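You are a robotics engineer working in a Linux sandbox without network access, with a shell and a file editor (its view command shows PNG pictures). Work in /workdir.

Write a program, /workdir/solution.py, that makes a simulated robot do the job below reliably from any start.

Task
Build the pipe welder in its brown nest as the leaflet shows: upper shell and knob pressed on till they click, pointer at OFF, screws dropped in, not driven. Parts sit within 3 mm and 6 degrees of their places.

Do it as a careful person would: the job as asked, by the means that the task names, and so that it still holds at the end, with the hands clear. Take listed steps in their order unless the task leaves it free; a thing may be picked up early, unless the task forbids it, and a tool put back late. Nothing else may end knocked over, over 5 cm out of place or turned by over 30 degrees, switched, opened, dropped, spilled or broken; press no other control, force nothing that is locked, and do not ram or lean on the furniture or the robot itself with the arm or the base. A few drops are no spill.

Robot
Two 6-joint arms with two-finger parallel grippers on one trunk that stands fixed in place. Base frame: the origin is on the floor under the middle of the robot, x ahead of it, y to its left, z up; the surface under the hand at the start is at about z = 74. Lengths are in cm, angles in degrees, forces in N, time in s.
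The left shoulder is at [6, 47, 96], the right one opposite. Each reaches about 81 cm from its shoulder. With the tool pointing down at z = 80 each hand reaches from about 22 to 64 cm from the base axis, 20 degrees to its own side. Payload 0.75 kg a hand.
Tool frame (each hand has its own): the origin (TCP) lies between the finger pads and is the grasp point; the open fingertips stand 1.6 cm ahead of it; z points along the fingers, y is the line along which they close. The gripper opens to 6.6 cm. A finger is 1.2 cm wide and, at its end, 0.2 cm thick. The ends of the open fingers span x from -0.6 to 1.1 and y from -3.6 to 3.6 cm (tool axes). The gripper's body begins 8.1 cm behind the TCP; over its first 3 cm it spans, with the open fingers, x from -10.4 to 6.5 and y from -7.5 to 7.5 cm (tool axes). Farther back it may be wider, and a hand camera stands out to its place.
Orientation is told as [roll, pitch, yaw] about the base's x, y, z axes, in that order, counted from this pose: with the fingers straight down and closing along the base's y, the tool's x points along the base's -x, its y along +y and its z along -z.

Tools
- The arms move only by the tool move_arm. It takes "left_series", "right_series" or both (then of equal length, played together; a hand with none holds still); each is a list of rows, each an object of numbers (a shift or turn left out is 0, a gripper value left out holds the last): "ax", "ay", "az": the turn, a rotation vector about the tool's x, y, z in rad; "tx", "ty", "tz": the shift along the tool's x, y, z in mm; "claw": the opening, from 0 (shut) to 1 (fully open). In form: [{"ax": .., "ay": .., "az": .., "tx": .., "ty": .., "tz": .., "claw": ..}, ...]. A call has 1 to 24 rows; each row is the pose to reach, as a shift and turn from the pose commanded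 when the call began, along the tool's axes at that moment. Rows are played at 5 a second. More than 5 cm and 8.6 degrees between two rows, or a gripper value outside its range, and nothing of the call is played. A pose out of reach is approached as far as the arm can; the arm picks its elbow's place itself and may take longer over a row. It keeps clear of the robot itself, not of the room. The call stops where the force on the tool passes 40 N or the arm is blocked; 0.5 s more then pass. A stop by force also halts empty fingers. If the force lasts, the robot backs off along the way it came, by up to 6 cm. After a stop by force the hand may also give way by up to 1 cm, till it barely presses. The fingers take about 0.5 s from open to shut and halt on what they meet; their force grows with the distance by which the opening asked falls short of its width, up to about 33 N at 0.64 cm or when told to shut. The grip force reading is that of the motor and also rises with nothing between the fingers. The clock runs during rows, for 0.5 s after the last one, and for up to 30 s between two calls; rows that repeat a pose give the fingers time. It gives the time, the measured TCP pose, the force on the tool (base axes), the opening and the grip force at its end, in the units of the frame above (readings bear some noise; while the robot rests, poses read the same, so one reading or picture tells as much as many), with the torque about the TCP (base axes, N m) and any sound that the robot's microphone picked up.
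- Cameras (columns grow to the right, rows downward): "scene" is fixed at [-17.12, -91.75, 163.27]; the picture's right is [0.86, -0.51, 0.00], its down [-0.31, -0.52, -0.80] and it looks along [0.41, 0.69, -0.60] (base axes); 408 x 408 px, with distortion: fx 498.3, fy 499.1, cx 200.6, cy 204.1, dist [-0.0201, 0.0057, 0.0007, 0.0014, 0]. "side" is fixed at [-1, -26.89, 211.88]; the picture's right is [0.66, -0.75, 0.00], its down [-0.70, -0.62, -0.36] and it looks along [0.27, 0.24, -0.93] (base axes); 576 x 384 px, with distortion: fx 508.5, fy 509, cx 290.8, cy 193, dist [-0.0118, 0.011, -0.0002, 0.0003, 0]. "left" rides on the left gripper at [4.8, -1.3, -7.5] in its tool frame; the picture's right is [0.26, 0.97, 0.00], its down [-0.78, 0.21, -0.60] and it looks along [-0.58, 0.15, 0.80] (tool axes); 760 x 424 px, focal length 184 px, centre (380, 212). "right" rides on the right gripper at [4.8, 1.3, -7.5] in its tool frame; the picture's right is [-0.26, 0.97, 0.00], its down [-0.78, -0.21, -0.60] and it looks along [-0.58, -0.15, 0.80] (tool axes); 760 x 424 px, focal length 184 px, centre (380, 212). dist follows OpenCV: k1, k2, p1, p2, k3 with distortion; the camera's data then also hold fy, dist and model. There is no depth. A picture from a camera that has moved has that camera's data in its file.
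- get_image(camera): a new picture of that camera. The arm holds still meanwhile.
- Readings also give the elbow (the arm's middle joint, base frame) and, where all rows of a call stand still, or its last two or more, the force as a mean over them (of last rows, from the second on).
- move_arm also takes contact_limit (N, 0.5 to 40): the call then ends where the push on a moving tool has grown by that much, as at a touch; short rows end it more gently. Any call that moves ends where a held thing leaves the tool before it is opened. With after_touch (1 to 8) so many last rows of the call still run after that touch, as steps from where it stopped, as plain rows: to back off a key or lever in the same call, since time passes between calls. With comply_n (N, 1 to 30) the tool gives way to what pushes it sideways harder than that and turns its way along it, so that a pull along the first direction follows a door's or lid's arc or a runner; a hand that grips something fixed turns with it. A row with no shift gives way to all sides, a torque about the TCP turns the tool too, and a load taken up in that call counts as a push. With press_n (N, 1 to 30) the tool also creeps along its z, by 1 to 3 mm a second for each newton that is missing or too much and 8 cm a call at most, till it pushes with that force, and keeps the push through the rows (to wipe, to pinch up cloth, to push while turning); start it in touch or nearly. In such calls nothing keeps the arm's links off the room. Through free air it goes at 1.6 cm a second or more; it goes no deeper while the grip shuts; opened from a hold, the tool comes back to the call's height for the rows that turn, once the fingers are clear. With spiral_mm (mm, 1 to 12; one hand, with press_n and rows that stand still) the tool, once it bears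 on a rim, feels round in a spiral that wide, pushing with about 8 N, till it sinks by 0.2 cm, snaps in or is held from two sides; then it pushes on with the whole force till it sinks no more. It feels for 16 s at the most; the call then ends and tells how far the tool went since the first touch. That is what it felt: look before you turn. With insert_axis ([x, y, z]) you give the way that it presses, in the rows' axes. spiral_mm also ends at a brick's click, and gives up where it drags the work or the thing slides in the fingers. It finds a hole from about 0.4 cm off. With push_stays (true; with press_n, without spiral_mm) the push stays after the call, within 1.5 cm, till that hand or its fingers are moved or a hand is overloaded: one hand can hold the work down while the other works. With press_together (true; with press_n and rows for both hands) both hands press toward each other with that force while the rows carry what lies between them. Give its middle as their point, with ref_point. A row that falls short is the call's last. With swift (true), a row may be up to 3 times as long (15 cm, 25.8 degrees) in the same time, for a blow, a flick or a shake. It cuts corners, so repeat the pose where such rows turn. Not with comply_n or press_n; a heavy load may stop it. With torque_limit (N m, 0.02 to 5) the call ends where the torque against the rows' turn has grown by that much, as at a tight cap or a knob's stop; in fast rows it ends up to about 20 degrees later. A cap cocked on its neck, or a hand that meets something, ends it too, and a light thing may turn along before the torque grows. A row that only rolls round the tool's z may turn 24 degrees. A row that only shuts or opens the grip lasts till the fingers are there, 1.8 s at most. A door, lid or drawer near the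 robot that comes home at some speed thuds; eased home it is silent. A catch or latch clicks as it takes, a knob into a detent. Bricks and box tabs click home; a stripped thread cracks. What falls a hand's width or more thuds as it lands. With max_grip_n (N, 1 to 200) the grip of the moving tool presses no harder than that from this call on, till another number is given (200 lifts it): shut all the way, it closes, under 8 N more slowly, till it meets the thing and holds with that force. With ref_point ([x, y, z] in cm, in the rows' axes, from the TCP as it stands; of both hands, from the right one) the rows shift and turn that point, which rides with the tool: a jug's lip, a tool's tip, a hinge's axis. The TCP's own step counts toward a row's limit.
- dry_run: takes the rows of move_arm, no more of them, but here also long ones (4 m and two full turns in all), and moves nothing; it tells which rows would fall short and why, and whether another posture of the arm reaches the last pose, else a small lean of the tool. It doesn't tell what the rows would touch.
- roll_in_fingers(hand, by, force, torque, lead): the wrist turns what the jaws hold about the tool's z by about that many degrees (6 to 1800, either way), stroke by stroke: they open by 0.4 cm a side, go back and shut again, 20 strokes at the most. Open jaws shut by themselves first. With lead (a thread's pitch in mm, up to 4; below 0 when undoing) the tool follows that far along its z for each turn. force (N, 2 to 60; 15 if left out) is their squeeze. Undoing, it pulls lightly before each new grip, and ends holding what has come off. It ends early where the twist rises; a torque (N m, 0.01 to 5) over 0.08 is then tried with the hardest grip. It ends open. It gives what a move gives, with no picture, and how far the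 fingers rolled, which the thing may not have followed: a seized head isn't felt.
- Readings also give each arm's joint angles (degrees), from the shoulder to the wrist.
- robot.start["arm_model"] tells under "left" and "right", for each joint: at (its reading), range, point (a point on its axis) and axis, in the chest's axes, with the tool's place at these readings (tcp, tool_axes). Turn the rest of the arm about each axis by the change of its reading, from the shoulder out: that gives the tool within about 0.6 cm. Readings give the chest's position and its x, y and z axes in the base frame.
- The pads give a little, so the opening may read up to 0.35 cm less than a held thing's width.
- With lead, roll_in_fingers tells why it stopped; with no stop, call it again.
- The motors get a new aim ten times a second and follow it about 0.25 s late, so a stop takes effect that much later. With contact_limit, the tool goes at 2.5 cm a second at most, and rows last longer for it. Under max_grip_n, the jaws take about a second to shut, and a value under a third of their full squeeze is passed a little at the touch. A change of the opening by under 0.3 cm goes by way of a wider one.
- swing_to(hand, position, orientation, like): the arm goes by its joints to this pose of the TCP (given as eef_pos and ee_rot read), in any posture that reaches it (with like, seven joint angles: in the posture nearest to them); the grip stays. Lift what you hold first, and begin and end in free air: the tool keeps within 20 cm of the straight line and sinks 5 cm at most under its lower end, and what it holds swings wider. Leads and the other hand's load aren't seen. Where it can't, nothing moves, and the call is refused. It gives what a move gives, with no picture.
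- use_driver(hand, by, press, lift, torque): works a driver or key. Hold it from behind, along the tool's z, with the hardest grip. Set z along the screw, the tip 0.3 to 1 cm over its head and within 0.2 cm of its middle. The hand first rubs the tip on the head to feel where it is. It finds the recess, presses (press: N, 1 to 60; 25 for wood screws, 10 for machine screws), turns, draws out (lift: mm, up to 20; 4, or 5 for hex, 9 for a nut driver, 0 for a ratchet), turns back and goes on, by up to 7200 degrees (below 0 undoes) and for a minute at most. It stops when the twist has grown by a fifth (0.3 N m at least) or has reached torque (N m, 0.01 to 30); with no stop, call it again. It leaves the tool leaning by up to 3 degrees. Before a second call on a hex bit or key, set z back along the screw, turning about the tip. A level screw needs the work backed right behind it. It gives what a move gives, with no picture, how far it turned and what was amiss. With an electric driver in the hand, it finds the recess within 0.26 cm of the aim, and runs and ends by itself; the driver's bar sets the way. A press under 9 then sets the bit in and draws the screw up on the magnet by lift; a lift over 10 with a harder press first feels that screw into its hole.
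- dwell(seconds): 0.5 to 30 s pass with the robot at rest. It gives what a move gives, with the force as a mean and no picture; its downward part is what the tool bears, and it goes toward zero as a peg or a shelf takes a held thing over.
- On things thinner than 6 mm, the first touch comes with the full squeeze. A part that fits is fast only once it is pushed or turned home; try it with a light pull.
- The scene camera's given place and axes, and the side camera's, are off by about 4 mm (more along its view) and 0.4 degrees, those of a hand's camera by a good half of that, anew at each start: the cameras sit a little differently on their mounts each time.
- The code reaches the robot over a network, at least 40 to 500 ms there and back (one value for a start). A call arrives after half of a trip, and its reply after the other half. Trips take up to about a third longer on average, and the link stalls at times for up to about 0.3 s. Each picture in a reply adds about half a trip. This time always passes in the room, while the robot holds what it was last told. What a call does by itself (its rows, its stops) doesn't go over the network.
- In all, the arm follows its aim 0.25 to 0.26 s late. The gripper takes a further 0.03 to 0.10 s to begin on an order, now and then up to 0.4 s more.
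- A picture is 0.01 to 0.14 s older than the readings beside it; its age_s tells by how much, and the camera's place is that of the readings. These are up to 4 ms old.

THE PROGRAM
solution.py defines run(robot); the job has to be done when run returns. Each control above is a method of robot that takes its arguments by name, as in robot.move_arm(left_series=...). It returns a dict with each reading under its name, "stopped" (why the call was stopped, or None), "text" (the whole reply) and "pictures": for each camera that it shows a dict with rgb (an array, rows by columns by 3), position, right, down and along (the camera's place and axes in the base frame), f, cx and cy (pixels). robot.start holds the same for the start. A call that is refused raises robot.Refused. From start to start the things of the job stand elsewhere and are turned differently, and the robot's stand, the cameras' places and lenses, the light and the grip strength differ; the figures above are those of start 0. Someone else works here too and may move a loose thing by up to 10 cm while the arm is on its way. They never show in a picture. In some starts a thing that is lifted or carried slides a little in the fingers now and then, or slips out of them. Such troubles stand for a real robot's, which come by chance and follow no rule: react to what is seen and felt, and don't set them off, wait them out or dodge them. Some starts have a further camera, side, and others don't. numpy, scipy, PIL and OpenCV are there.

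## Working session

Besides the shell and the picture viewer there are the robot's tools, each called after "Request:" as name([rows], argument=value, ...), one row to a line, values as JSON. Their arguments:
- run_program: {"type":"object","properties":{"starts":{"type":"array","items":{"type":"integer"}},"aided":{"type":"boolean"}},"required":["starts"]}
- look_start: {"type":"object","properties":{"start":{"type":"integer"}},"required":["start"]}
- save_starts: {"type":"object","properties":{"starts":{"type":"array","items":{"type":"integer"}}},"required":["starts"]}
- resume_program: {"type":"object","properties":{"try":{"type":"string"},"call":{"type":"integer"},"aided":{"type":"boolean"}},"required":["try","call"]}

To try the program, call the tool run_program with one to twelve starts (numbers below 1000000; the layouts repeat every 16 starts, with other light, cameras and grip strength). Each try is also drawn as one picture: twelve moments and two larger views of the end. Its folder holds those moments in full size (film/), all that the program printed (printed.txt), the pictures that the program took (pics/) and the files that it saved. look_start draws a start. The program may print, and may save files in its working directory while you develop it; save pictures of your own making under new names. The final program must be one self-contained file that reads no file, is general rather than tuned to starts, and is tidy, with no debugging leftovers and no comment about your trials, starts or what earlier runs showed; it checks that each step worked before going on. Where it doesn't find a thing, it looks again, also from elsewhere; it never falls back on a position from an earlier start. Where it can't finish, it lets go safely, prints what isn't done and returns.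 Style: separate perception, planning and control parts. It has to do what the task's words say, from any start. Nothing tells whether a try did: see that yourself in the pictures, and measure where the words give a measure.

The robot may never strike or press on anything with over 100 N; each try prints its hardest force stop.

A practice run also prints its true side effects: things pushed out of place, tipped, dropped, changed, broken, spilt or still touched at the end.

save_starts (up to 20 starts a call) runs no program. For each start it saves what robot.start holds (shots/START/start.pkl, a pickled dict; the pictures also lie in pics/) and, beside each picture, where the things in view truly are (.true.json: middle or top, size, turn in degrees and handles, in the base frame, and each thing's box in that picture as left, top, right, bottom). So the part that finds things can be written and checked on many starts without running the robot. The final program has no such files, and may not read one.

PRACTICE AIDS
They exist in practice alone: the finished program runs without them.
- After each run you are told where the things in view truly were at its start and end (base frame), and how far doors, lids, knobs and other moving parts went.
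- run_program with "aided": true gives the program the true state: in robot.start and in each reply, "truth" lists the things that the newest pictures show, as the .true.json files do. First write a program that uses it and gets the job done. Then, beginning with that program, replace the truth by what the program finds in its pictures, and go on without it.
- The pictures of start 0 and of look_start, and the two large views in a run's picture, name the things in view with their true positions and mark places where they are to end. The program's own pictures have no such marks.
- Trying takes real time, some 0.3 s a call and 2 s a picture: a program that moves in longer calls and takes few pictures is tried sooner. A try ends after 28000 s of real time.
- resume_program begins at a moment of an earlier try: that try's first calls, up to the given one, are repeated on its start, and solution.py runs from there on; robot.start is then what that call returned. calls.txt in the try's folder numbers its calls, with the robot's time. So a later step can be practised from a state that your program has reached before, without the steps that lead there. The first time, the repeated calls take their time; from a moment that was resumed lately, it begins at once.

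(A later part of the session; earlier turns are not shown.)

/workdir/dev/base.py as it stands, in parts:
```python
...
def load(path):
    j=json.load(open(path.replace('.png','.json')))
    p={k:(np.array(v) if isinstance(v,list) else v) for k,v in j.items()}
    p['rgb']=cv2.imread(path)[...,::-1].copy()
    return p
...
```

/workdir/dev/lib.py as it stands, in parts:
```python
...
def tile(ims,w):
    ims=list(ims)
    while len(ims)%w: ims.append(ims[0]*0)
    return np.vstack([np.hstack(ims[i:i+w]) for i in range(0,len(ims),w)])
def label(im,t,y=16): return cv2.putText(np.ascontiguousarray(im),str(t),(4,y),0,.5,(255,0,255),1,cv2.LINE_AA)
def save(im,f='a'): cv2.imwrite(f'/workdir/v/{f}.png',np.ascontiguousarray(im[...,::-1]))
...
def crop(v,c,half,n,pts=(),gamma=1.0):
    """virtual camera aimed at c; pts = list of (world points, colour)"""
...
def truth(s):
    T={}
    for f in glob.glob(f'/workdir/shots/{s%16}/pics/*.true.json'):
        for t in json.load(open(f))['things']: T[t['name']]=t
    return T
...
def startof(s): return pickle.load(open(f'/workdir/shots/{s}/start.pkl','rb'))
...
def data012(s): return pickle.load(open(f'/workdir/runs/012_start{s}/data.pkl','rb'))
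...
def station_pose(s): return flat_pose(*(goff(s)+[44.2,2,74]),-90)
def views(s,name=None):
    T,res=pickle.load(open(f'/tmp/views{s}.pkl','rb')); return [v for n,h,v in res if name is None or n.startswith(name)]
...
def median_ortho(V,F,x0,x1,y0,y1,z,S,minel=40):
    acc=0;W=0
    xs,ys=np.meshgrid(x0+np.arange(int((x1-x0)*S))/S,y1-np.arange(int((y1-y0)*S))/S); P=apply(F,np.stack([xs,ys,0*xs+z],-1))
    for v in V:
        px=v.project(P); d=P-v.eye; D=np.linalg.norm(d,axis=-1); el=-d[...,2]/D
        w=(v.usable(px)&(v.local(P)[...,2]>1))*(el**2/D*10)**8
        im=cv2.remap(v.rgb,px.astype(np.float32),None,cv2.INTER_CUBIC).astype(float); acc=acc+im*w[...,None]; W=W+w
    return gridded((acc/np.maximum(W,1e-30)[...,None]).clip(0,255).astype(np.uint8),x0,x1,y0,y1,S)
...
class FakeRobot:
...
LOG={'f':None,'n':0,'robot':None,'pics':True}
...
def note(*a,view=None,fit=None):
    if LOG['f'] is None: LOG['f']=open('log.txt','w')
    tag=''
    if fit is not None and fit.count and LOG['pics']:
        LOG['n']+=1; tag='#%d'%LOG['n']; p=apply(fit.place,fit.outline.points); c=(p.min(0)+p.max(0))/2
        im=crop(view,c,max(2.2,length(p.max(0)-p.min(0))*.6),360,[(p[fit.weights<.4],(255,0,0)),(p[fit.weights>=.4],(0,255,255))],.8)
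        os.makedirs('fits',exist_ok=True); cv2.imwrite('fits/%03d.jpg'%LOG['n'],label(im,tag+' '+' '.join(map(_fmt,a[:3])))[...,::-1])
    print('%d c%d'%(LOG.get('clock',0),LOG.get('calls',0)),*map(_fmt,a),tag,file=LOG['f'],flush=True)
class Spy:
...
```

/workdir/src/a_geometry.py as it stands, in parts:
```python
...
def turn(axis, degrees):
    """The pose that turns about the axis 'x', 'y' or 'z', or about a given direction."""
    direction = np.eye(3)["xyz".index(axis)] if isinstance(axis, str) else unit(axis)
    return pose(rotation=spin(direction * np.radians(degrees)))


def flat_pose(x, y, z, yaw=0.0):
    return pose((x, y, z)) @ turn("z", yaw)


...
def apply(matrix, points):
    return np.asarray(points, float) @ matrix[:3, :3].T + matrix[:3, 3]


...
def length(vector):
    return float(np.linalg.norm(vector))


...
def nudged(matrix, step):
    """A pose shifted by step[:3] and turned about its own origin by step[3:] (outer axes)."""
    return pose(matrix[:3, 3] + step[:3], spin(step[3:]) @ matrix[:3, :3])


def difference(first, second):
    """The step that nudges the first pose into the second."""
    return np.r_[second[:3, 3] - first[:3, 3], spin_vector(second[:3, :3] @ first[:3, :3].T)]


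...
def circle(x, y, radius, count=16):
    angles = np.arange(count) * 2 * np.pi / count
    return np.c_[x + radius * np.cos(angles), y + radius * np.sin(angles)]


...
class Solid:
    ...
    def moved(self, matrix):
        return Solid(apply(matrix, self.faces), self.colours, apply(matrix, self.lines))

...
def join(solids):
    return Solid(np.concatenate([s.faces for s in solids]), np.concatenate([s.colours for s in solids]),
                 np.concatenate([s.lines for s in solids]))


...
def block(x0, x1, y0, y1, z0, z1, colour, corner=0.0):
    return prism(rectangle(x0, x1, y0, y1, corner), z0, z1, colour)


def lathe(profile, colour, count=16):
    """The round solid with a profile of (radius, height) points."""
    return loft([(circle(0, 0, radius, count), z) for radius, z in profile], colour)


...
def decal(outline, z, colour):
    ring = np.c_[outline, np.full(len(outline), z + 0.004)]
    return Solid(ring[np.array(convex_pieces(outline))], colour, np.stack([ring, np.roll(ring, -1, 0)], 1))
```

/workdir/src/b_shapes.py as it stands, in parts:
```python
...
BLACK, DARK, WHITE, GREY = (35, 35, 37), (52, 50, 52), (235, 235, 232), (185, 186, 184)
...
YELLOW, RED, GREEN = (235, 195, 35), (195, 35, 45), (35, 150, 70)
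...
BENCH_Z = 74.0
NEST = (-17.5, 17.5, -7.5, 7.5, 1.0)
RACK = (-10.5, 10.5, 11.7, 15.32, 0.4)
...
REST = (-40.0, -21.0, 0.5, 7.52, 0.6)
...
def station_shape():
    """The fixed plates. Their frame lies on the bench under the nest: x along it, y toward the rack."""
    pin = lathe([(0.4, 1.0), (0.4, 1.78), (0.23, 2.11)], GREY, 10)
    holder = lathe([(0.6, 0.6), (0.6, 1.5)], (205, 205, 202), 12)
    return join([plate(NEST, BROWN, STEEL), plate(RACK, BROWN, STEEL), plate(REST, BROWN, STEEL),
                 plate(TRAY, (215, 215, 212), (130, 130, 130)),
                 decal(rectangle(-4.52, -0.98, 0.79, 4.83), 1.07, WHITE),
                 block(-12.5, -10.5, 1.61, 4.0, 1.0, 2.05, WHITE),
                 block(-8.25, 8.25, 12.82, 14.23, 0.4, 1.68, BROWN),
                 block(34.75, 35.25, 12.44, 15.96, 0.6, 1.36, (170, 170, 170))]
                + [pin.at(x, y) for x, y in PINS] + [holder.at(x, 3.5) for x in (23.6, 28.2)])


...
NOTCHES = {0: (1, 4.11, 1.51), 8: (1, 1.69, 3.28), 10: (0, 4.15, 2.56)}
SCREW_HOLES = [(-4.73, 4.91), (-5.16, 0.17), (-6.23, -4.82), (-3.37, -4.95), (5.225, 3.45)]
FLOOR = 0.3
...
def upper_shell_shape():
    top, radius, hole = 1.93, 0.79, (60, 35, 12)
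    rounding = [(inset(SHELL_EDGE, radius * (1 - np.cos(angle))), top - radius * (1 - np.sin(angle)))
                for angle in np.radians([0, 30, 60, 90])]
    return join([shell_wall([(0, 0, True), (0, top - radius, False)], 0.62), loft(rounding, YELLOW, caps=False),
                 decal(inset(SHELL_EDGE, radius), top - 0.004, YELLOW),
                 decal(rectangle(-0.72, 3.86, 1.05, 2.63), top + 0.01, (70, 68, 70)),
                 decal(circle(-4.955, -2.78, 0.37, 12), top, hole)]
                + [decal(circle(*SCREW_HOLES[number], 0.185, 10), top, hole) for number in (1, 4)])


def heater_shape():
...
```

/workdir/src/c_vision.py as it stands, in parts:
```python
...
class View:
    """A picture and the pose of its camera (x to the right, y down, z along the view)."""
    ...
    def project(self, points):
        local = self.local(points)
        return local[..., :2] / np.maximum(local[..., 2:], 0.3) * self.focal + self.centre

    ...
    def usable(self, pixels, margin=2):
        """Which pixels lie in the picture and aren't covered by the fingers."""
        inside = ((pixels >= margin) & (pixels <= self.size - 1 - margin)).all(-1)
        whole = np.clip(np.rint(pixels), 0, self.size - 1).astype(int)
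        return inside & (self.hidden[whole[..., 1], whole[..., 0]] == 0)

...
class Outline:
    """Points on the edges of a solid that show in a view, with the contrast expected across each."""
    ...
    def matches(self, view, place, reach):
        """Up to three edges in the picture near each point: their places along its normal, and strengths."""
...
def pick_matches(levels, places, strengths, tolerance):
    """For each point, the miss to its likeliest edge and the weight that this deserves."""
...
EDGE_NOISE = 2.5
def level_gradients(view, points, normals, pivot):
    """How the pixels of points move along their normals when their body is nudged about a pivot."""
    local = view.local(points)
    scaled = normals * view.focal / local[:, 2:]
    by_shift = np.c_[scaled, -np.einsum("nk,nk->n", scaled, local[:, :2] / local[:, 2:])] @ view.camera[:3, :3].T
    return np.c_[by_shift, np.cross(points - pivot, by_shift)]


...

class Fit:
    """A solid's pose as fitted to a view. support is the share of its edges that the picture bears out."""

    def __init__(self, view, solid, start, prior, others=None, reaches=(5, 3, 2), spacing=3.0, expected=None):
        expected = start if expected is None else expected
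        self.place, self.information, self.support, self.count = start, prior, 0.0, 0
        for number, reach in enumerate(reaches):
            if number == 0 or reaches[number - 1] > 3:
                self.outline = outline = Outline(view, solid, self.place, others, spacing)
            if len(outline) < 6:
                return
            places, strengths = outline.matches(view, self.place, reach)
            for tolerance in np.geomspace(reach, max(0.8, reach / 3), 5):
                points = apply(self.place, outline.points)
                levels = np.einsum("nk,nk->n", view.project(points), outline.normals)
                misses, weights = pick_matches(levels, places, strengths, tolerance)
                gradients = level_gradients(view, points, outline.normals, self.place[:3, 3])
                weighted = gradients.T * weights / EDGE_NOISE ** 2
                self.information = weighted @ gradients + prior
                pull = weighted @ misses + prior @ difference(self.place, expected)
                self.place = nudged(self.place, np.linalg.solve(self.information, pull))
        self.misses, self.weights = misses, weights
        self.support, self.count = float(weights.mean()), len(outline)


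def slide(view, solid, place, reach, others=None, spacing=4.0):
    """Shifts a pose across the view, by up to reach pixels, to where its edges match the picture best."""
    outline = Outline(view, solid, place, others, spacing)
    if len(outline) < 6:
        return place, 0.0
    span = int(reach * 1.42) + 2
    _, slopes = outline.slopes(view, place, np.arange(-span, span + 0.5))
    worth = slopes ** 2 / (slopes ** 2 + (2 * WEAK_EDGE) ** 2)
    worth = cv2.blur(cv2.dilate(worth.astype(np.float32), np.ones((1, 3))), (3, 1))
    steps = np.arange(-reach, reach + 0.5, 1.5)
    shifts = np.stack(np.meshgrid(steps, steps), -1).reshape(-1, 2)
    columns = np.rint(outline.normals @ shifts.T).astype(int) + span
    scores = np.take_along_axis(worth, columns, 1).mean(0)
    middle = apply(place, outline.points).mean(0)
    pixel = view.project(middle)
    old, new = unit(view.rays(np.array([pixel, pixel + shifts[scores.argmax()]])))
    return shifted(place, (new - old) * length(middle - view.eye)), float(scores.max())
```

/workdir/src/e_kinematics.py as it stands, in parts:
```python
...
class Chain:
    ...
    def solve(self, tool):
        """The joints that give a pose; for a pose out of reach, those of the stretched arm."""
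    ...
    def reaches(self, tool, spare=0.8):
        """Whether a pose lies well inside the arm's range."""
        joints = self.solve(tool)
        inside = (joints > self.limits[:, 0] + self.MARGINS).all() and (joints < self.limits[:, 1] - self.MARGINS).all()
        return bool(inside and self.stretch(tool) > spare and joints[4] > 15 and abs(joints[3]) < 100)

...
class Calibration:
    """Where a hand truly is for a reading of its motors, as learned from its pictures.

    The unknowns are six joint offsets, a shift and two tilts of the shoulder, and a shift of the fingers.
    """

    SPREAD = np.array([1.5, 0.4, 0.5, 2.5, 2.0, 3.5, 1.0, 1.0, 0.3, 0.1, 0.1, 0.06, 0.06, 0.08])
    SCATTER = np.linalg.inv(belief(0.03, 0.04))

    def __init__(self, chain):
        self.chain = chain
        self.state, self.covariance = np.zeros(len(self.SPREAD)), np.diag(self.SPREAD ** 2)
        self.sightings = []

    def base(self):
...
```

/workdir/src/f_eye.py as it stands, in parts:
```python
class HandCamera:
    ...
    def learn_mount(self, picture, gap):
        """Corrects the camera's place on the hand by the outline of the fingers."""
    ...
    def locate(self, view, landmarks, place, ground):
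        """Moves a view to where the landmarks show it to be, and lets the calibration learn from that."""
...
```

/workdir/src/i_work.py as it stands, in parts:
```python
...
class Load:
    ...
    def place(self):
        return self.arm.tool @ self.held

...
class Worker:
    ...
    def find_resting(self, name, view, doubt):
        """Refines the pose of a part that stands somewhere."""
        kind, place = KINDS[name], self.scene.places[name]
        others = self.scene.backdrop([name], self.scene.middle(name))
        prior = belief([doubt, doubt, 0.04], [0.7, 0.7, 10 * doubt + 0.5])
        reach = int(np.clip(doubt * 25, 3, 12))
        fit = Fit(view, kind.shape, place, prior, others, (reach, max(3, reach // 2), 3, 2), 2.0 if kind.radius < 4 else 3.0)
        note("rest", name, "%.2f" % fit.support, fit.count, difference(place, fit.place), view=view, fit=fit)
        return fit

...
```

View /workdir/v/a.png

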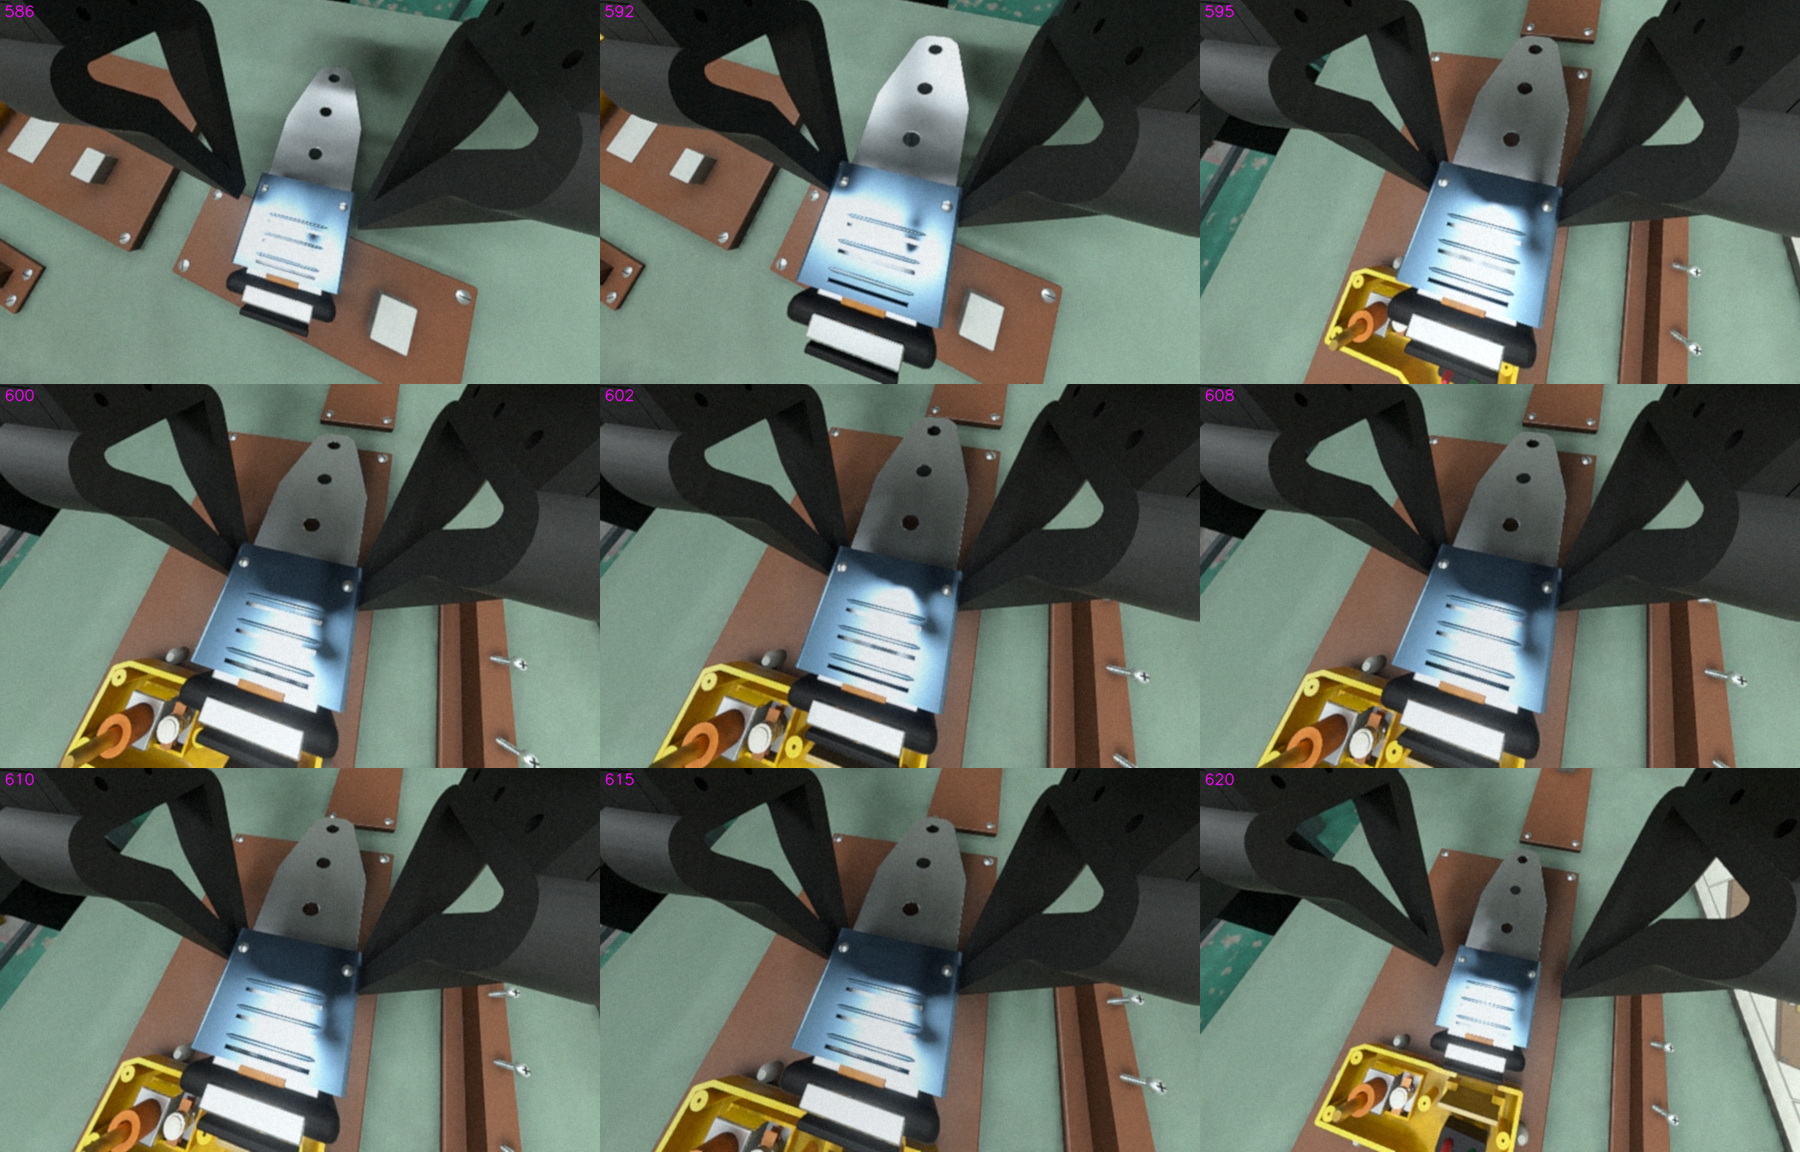

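```bash
cd /workdir; grep -v ' look ' runs/020_start8/log.txt | sed -n '61,117p' | grep -v ' shell 0\.' | cut -c1-230; cd dev; python - <<'E'
from lib import *
ims=[]
for s in (0,1,2,6,9,10):
    try: V=[v for v in views(s)] 
    except Exception: continue
for s in (9,4,3):
    V=views(s); ims.append(median_ortho([v for v in V if v.off<.15],station_pose(s),-42,-19,-2,10,0.6,38))
save(np.vstack(ims))
E
```

```text
976 c112 TRY upper shell IN (0.4 0.4 1.8 F2) land (0.3 -0.5 -3.2 F2) 
976 c113 in (0.4 -0.5 -3.2 F2) 0.49 
978 c114 down (-0.6 0.7 -6.6 F7) 
982 c118 TRY upper shell IN (-0.6 0.5 1.7 F2) land (-0.3 -0.1 -2.7 F2) 
982 c119 in (-0.1 -0.1 -2.7 F2) 0.65 
984 c120 down (-0.8 0.6 -7.1 F7) 
996 c127 TRY upper shell IN (0.0 -0.2 1.8 F5) land (-0.6 0.3 -0.8 F6) sweep (-0.1 0.4 -1.3 F5) raster (-0.5 0.2 -4.8 F2) 
996 c128 in (-0.6 0.1 -4.6 F2) 3.00 
997 c129 down (-1.1 1.0 -7.6 F5) 
998 c130 down (-1.3 1.2 -10.1 F7) 
998 c130 RESULT upper shell True 
1002 c134 TRUTH upper shell [0.01 -0.01 0.11] yaw 0 tilt 0 [77.0, 78.9] 
1009 c137 press [0.12 0.15 -0.25] [1.00 0.20 2.00]  
1010 c138 press [0.14 0.17 -0.40] [1.00 0.30 2.60]  
1011 c139 SOUND heard: snap ['stopped', 'text', 'clock', 'chest position', 'chest axes', 'heard', 'truth', 'pictures'] 
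1011 c139 press [0.16 0.19 -0.51] [-1.20 -0.30 8.20] heard: snap 
1012 c140 press [0.17 0.20 -0.52] [-1.30 -1.40 13.70]  
1013 c141 press [0.19 0.21 -0.54] [-2.50 -3.00 19.30]  
1015 c142 press [0.19 0.22 -0.55] [-4.80 -4.20 21.90]  
1016 c143 press [0.21 0.22 -0.55] [-6.00 -6.30 25.30]  
1017 c144 press [0.21 0.23 -0.56] [-7.80 -7.10 30.80]  
1020 c147 TRUTH upper shell [-0.09 -0.01 0.01] yaw 0 tilt 0 [76.9, 78.8] 
1020 c147 PLAN pointer knob right 0 0 True 
1024 c149 rest pointer knob 0.24 180 [-0.4 0.0 -0.0|0.0 0.0 -0.3] #41
1030 c153 grip pointer knob [-0.06 0.05 0.04] 0.48 32.80 
1032 c155 held pointer knob 0.38 106 [-0.5 -0.1 -0.2|0.1 0.0 -0.0] #42
1037 c157 held pointer knob 0.43 100 [-0.1 -0.0 -0.0|0.0 0.1 0.0] #43
1044 c162 TRY pointer knob IN (-0.1 0.7 1.7 F2) land (-0.0 -0.2 -1.8 F2) (0.4 -0.5 -4.0 F1) 
1044 c163 held pointer knob 0.37 101 [-0.0 -0.0 0.0|0.0 0.3 -0.0] #45
1044 c163 in (0.4 -0.4 -4.0 F1) 0.34 
1046 c164 down (-0.3 -0.2 -5.1 F4) 
1046 c165 SOUND heard: snap ['stopped', 'text', 'clock', 'chest position', 'chest axes', 'heard', 'truth', 'pictures'] 
1046 c165 down (-0.5 -0.3 -6.0 F8) 
1046 c165 RESULT pointer knob True 
1050 c169 rest pointer knob 0.34 191 [0.1 -0.1 -0.1|-0.0 0.0 -0.1] #46
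1056 c172 press [-0.24 0.07 -0.37] [0.60 -0.40 2.40]  
1057 c173 press [-0.28 0.07 -0.58] [-1.40 -0.40 5.00]  
1059 c174 press [-0.25 0.15 -0.59] [-0.70 0.10 13.20]  
1060 c175 press [-0.20 0.23 -0.58] [-1.70 0.40 16.50]  
1061 c176 press [-0.19 0.28 -0.60] [-3.30 -3.20 19.10]  
1062 c177 press [-0.16 0.32 -0.60] [-5.70 -5.30 23.40]  
1063 c178 press [-0.14 0.34 -0.62] [-6.20 -5.70 27.60]  
1065 c179 SOUND heard: pop ['stopped', 'text', 'clock', 'chest position', 'chest axes', 'heard', 'truth', 'pictures'] 
1065 c179 press [-0.09 0.54 -0.62] [-6.30 -5.60 34.90] heard: pop 
1067 c182 rest pointer knob 0.43 188 [0.5 1.1 -0.0|-0.0 0.0 0.0] #47
1067 c182 TRUTH pointer knob [-0.17 0.02 0.02] yaw -1 tilt 0 [78.9, 80.5] 
```

View /workdir/v/a.png

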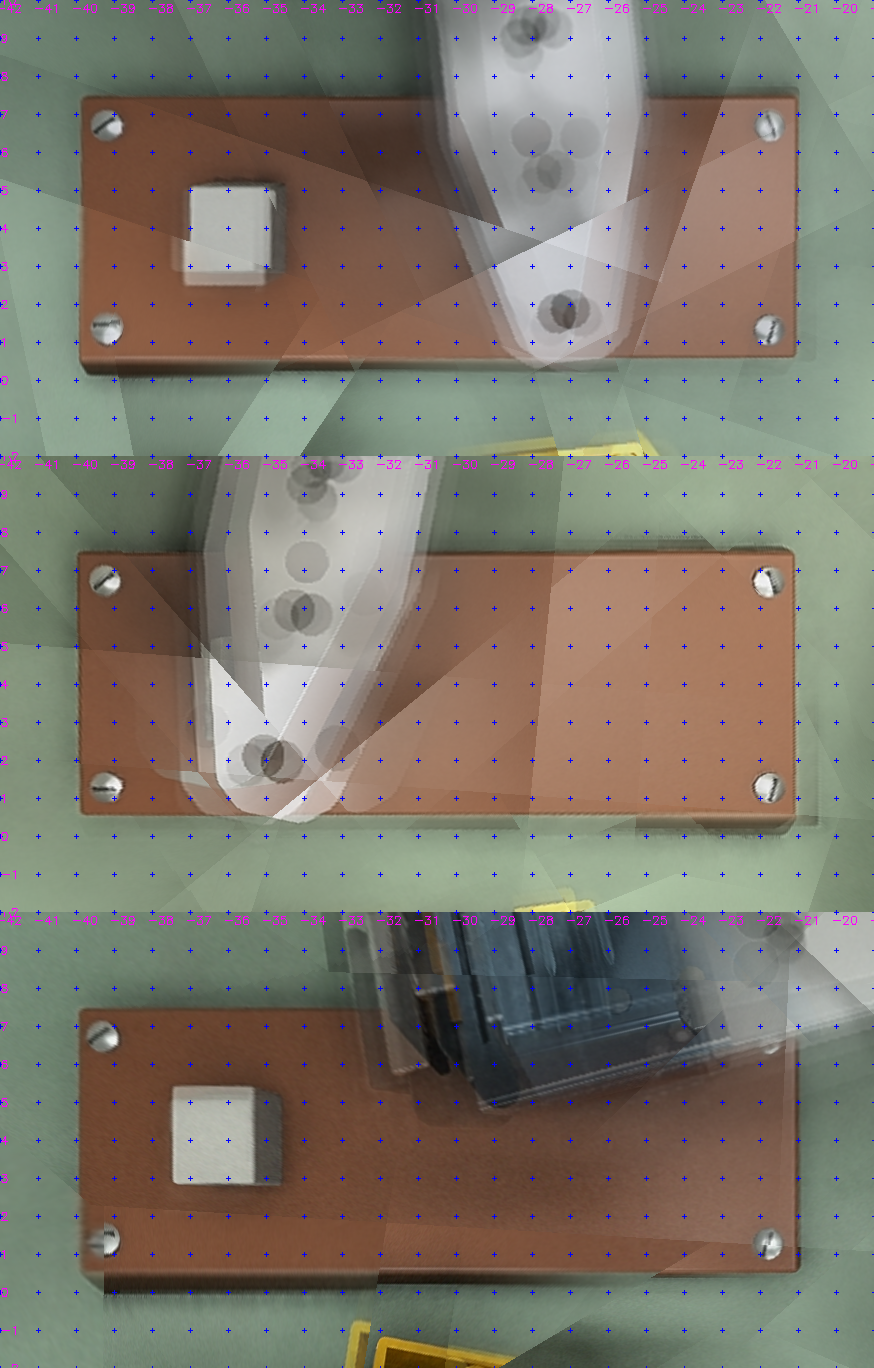

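```bash
cd /workdir/dev
python - <<'E'
from lib import *
m,D=data012(13); print([(t,h) for t,h,*_ in D])
ims=[label(p['rgb'][::-1,::-1],t+h) for t,h,p,*_ in D if t.startswith('s')][:14]
save(cv2.resize(tile(ims[:9],3),None,fx=.85,fy=.85,interpolation=cv2.INTER_AREA))
print(truth(13).keys())
E
```

```text
[('survey', 'right'), ('survey', 'right'), ('survey', 'right'), ('survey', 'right'), ('survey', 'right'), ('survey', 'right'), ('survey', 'right'), ('survey', 'right'), ('cal', 'right'), ('cal', 'right'), ('cal', 'right'), ('cal', 'right'), ('cal', 'right'), ('cal', 'right'), ('cal', 'right'), ('cal', 'right'), ('cal', 'right'), ('cal', 'right'), ('survey', 'left'), ('survey', 'left'), ('survey', 'left'), ('survey', 'left'), ('survey', 'left'), ('survey', 'left'), ('cal', 'left'), ('cal', 'left'), ('cal', 'left'), ('cal', 'left'), ('cal', 'left'), ('cal', 'left'), ('cal', 'left'), ('cal', 'left'), ('cal', 'left'), ('cal', 'left')]
dict_keys(['lower shell', 'heater unit', 'red indicator', 'lamp keeper', 'shaft bush', 'dial thermostat', 'terminal block', 'blue capacitor', 'rocker switch', 'mains inlet', 'mica shield', 'upper shell', 'pointer knob'])
```

View /workdir/v/a.png

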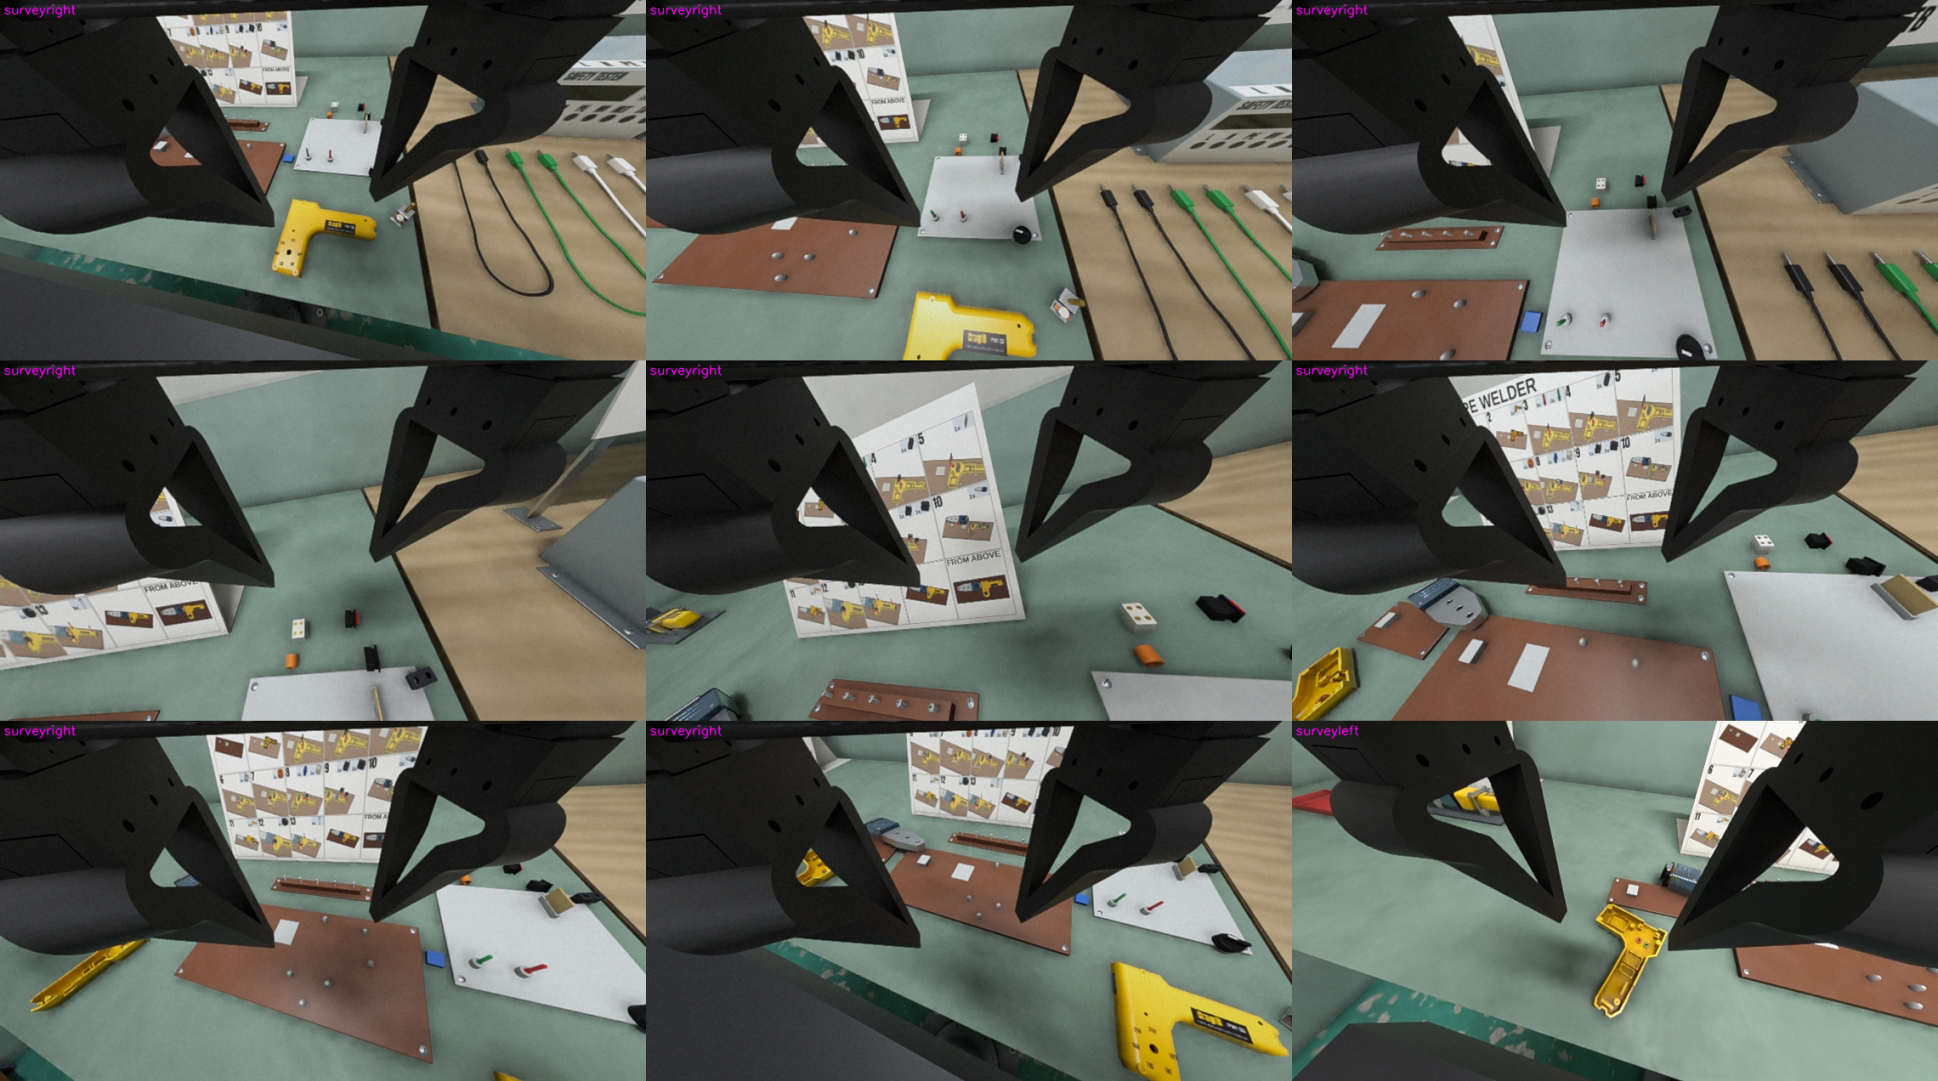

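```bash
cd /workdir; python - <<'E'
import re
p='src/b_shapes.py'; s=open(p).read()
s=s.replace("""                 block(-12.5, -10.5, 1.61, 4.0, 1.0, 2.05, WHITE),
""","""                 block(-12.5, -10.5, 1.61, 4.0, 1.0, 2.05, WHITE), block(-36.7, -34.7, 2.8, 5.2, 0.6, 1.63, WHITE),
""")
s=s.replace("SCREW_HOLES = [(-4.73, 4.91), (-5.16, 0.17), (-6.23, -4.82), (-3.37, -4.95), (5.225, 3.45)]","SCREW_HOLES = [(-4.735, 4.935), (-5.17, 0.16), (-6.26, -4.875), (-3.362, -4.995), (5.24, 3.445)]")
s=s.replace("""    top, radius, hole = 1.93, 0.79, (60, 35, 12)
""","""    top, radius, hole = 1.91, 0.79, (60, 35, 12)
""")
s=s.replace("""                + [decal(circle(*SCREW_HOLES[number], 0.185, 10), top, hole) for number in (1, 4)])""","""                + [decal(circle(*SCREW_HOLES[number], 0.185, 10), top, hole) for number in (1, 4)]
                + [lathe([(0.362, 1.2), (0.362, top + 0.01)], YELLOW, 12).at(*SCREW_HOLES[number])
                   for number in (0, 2, 3)])""")
open(p,'w').write(s)
p='src/c_vision.py'; s=open(p).read()
a=s.index('class Fit:'); b=s.index('def slide(')
s=s[:a]+'''class Fit:
    """A solid's pose as fitted to some views. support is the share of its edges that the pictures bear out."""

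    def __init__(self, views, solid, start, prior, others=None, reaches=(5, 3, 2), spacing=3.0, expected=None):
        expected = start if expected is None else expected
        self.place, self.information, self.support, self.count = start, prior, 0.0, 0
        for number, reach in enumerate(reaches):
            if number == 0 or reaches[number - 1] > 3:
                self.outlines = [(view, Outline(view, solid, self.place, others, spacing)) for view in views]
            seen = [(view, outline) + outline.matches(view, self.place, reach)
                    for view, outline in self.outlines if len(outline) > 5]
            if not seen:
                return
            for tolerance in np.geomspace(reach, max(0.8, reach / 3), 5):
                misses, weights, gradients = map(np.concatenate, zip(*[self._pulls(*item, tolerance) for item in seen]))
                weighted = gradients.T * weights / EDGE_NOISE ** 2
                self.information = weighted @ gradients + prior
                pull = weighted @ misses + prior @ difference(self.place, expected)
                self.place = nudged(self.place, np.linalg.solve(self.information, pull))
        self.weights, self.support, self.count = weights, float(weights.mean()), len(weights)

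    def _pulls(self, view, outline, places, strengths, tolerance):
        points = apply(self.place, outline.points)
        levels = np.einsum("nk,nk->n", view.project(points), outline.normals)
        return pick_matches(levels, places, strengths, tolerance) + (
            level_gradients(view, points, outline.normals, self.place[:3, 3]),)


'''+s[b:]
open(p,'w').write(s)
for p in ('src/f_eye.py','src/i_work.py'):
    s=open(p).read(); s=s.replace('Fit(view,','Fit([view],'); open(p,'w').write(s)
p='dev/lib.py'; s=open(p).read()
a=s.index("    if fit is not None and fit.count and LOG['pics']:"); b=s.index("    print('%d c%d'")
s=s[:a]+'''    if fit is not None and fit.count and LOG['pics']:
        LOG['n']+=1; tag='#%d'%LOG['n']; os.makedirs('fits',exist_ok=True); cv2.imwrite('fits/%03d.jpg'%LOG['n'],label(fitpics(fit)[-1],tag+' '+' '.join(map(_fmt,a[:3])))[...,::-1])
'''+s[b:]
s+='''
def fitpics(fit,n=360,dots=True):
    o=[];k=0
    for v,ol in fit.outlines:
        if len(ol)<6: continue
        p=apply(fit.place,ol.points); w=fit.weights[k:k+len(ol)]; k+=len(ol); c=(p.min(0)+p.max(0))/2
        o.append(crop(v,c,max(2.2,length(p.max(0)-p.min(0))*.6),n,[(p[w<.4],(255,0,0)),(p[w>=.4],(0,255,255))] if dots else [],.8))
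    return o
'''
open(p,'w').write(s)
E
cat > src/d2_station.py <<'E'


def find_station(pictures):
    """The station's pose, roughly, from the brown plates in some pictures, and how well they match (0 to 1)."""
    cell, corner = 0.5, np.array([-10.0, -100.0])
    grid = np.stack(np.meshgrid(np.arange(240), np.arange(400)), -1) * cell + corner
    points = np.concatenate([grid, np.full(grid.shape[:2] + (1,), BENCH_Z + 0.8)], 2)
    total, count = 0.0, 1e-3
    for view in map(View, pictures):
        pixels = view.project(points)
        colours, seen = view.colours(pixels), view.usable(pixels) & (view.local(points)[..., 2] > 1)
        seen &= colours.max(2) > 45
        redness = (colours[..., 0] - colours[..., 1]) / (colours.sum(2) + 20)
        total, count = total + seen * np.clip((redness - 0.09) / 0.05, -1, 1), count + seen
    brown = (total / count).astype(np.float32)
    best = (-1.0, None)
    for yaw in np.arange(-120, -59, 1.5):
        local = apply(turn("z", -yaw), points[:201, :121] - points[100, 60])
        inside, near = (np.any([(local[..., 0] > x0 - rim) & (local[..., 0] < x1 + rim) & (local[..., 1] > y0 - rim)
                                & (local[..., 1] < y1 + rim) for x0, x1, y0, y1, _ in (NEST, RACK, REST)], 0)
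                        for rim in (0.0, 3.0))
        pattern = inside / inside.sum() - (near & ~inside) / (near & ~inside).sum()
        _, score, _, (column, row) = cv2.minMaxLoc(cv2.matchTemplate(brown, pattern.astype(np.float32), cv2.TM_CCORR))
        best = max(best, (score / 2, flat_pose(*grid[row + 100, column + 60], BENCH_Z, yaw)), key=lambda item: item[0])
    return best[::-1]
E
mv src/d2_station.py src/da_station.py; ls src; cd dev; python - <<'E'
from lib import *
for s in range(16):
    st=startof(s); o=[]
    for cams in (['scene'],['scene','side'],['left','right']):
        P=[st['pictures'][c] for c in cams if c in st['pictures']]; t=time.time(); p,q=find_station(P); d=difference(station_pose(s),p)
        o.append('%d:%.2f (%.1f %.1f %.1f)'%(len(P),q,d[0],d[1],np.degrees(d[5])))
    print(s,*o,'%.1fs'%(time.time()-t),sep='   ')
E
```

```text
a_geometry.py
b_shapes.py
c_vision.py
d_scene.py
da_station.py
e_kinematics.py
f_eye.py
g_arm.py
h_plan.py
i_work.py
0   1:0.49 (-0.7 -0.5 1.5)   2:0.50 (-0.2 -0.5 -1.5)   2:0.54 (1.3 0.0 3.0)   0.2s
1   1:0.72 (-0.2 1.0 0.0)   2:0.49 (-0.2 1.0 0.0)   2:0.28 (-1.2 2.0 -4.5)   0.2s
2   1:0.70 (-0.2 -0.5 0.0)   2:0.48 (-0.2 -0.5 0.0)   2:0.29 (1.3 -1.0 3.0)   0.2s
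3   1:0.78 (0.3 -0.5 0.0)   2:0.62 (0.3 0.0 0.0)   2:0.50 (0.3 0.5 -3.0)   0.2s
4   1:0.78 (-0.7 2.5 0.0)   2:0.53 (-0.7 2.0 0.0)   2:0.42 (-1.7 2.5 -7.5)   0.2s
5   1:0.41 (-0.7 0.0 0.0)   2:0.35 (-0.2 0.0 0.0)   2:0.42 (-0.7 6.0 -6.0)   0.2s
6   1:0.65 (-0.7 0.5 0.0)   2:0.63 (-0.7 0.5 0.0)   2:0.46 (0.3 -1.5 -1.5)   0.2s
7   1:0.44 (-0.7 -1.0 0.0)   2:0.39 (-0.7 0.0 -1.5)   2:0.38 (-0.2 0.0 0.0)   0.2s
8   1:0.70 (-0.2 -0.5 0.0)   2:0.52 (0.3 0.0 0.0)   2:0.43 (1.8 0.0 1.5)   0.2s
9   1:0.72 (0.3 -0.5 0.0)   2:0.61 (0.8 0.0 0.0)   2:0.45 (-0.7 0.0 -1.5)   0.2s
10   1:0.66 (0.3 0.0 0.0)   2:0.41 (0.3 0.0 0.0)   2:0.60 (-0.2 0.0 -4.5)   0.2s
11   1:0.63 (-0.2 -0.5 -1.5)   2:0.43 (-0.2 0.0 0.0)   2:0.47 (-1.7 -1.5 0.0)   0.2s
12   1:0.75 (-0.7 -2.0 0.0)   2:0.54 (-0.7 -1.5 0.0)   2:0.59 (-0.2 1.0 0.0)   0.2s
13   1:0.74 (-0.2 1.0 1.5)   2:0.72 (-0.2 0.0 0.0)   2:0.44 (0.8 -2.0 -3.0)   0.2s
14   1:0.37 (0.3 -0.5 0.0)   2:0.37 (0.3 -0.5 0.0)   2:0.34 (-0.7 3.0 -4.5)   0.2s
15   1:0.74 (0.3 0.5 0.0)   2:0.60 (0.3 0.5 0.0)   2:0.53 (-1.2 0.0 -1.5)   0.2s
```

```bash
cd /workdir; sed -i 's/SPREAD = np.array(\[1.5, 0.4, 0.5, 2.5, 2.0, 3.5, 1.0, 1.0, 0.3/SPREAD = np.array([2.0, 0.4, 0.5, 2.5, 2.0, 3.5, 1.5, 1.5, 0.3/' src/e_kinematics.py; cd dev; cat > mkviews.py <<'E'
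"""calibrated views of the 012 surveys -> /tmp/sv{s}.pkl"""
from lib import *
for s in map(int,sys.argv[1:]):
    m,D=data012(s); st=station_pose(s); out=[]; R=FakeRobot(s); others=BENCH_TOP.moved(st)
    for h in('right','left'):
        a=Arm(R,h); S=[(t,p,r) for t,hh,p,r,*_ in D if hh==h]; sup=[]
        for t,p,r in S[:3]+S[-3:]: a.camera.learn_mount(p,r[h+'_finger_gap'])
        for t,p,r in S[::-1]: v=a.camera.view(p,r[h+'_finger_gap']); a.camera.locate(v,STATION,st,others)
        for t,p,r in S:
            v=a.camera.view(p,r[h+'_finger_gap']); f=a.camera.locate(v,STATION,st,others); sup.append('%.2f'%f.support); v._smooth=None; v.tag=t; v.side=h; v.sup=f.support; out.append(v.__dict__)
        print(s,h,*sup)
    pickle.dump(out,open('/tmp/sv%d.pkl'%s,'wb'))
E
cat >> lib.py <<'E'
def loadviews(f):
    o=[]
    for d in pickle.load(open(f,'rb')): v=View.__new__(View); v.__dict__=d; o.append(v)
    return o
E
(python mkviews.py 0 1 4 6 & python mkviews.py 8 10 12 13; wait); python - <<'E'
from lib import *
ims=[]
for s in (0,1,4,6,8,10,12,13):
    V=[v for v in loadviews('/tmp/sv%d.pkl'%s) if v.tag=='survey']
    ims.append(label(median_ortho(V,station_pose(s),-56,52,-24,36,0.3,8.5),s,40))
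save(tile(ims,2))
E
```

```text
8 right 0.76 0.72 0.69 0.73 0.60 0.61 0.61 0.68 0.70 0.77 0.59 0.69 0.59 0.69 0.55 0.68 0.67 0.71
8 left 0.60 0.53 0.51 0.60 0.50 0.66 0.78 0.45 0.57 0.60 0.62 0.61 0.66 0.66 0.64 0.53
10 right 0.78 0.69 0.72 0.87 0.79 0.66 0.67 0.80 0.56 0.72 0.73 0.55 0.74 0.86 0.74 0.71 0.70 0.70
10 left 0.83 0.77 0.65 0.60 0.61 0.79 0.78 0.73 0.78 0.78 0.73 0.79 0.82 0.75 0.76 0.47
12 right 0.61 0.64 0.59 0.74 0.64 0.49 0.55 0.62 0.61 0.63 0.59 0.61 0.60 0.49 0.67 0.61 0.63 0.60
12 left 0.66 0.60 0.55 0.54 0.56 0.71 0.67 0.73 0.77 0.67 0.69 0.75 0.65 0.67 0.76 0.76
13 right 0.69 0.65 0.67 0.63 0.69 0.55 0.57 0.72 0.58 0.62 0.60 0.63 0.66 0.70 0.69 0.68 0.63 0.62
13 left 0.79 0.65 0.64 0.53 0.55 0.75 0.78 0.68 0.84 0.67 0.65 0.87 0.55 0.69 0.75 0.69
0 right 0.70 0.73 0.72 0.78 0.81 0.67 0.66 0.76 0.76 0.70 0.70 0.69 0.64 0.72 0.77 0.74 0.77 0.75
0 left 0.68 0.65 0.58 0.57 0.57 0.73 0.69 0.73 0.68 0.62 0.60 0.68 0.58 0.76 0.68 0.55
1 right 0.58 0.67 0.64 0.75 0.68 0.53 0.63 0.70 0.65 0.57 0.70 0.68 0.61 0.69 0.68 0.71 0.69 0.60
1 left 0.70 0.68 0.52 0.53 0.54 0.71 0.55 0.46 0.65 0.67 0.46 0.59 0.80 0.63 0.68 0.59
4 right 0.90 0.82 0.78 0.84 0.80 0.74 0.69 0.86 0.76 0.76 0.72 0.75 0.61 0.73 0.75 0.77 0.76 0.71
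4 left 0.75 0.78 0.61 0.63 0.66 0.76 0.75 0.80 0.71 0.74 0.78 0.72 0.77 0.70 0.61 0.72
6 right 0.72 0.72 0.71 0.69 0.69 0.67 0.68 0.80 0.73 0.68 0.66 0.70 0.71 0.79 0.67 0.65 0.73 0.66
6 left 0.73 0.69 0.61 0.55 0.56 0.74 0.77 0.68 0.72 0.75 0.77 0.59 0.75 0.79 0.69 0.75
```

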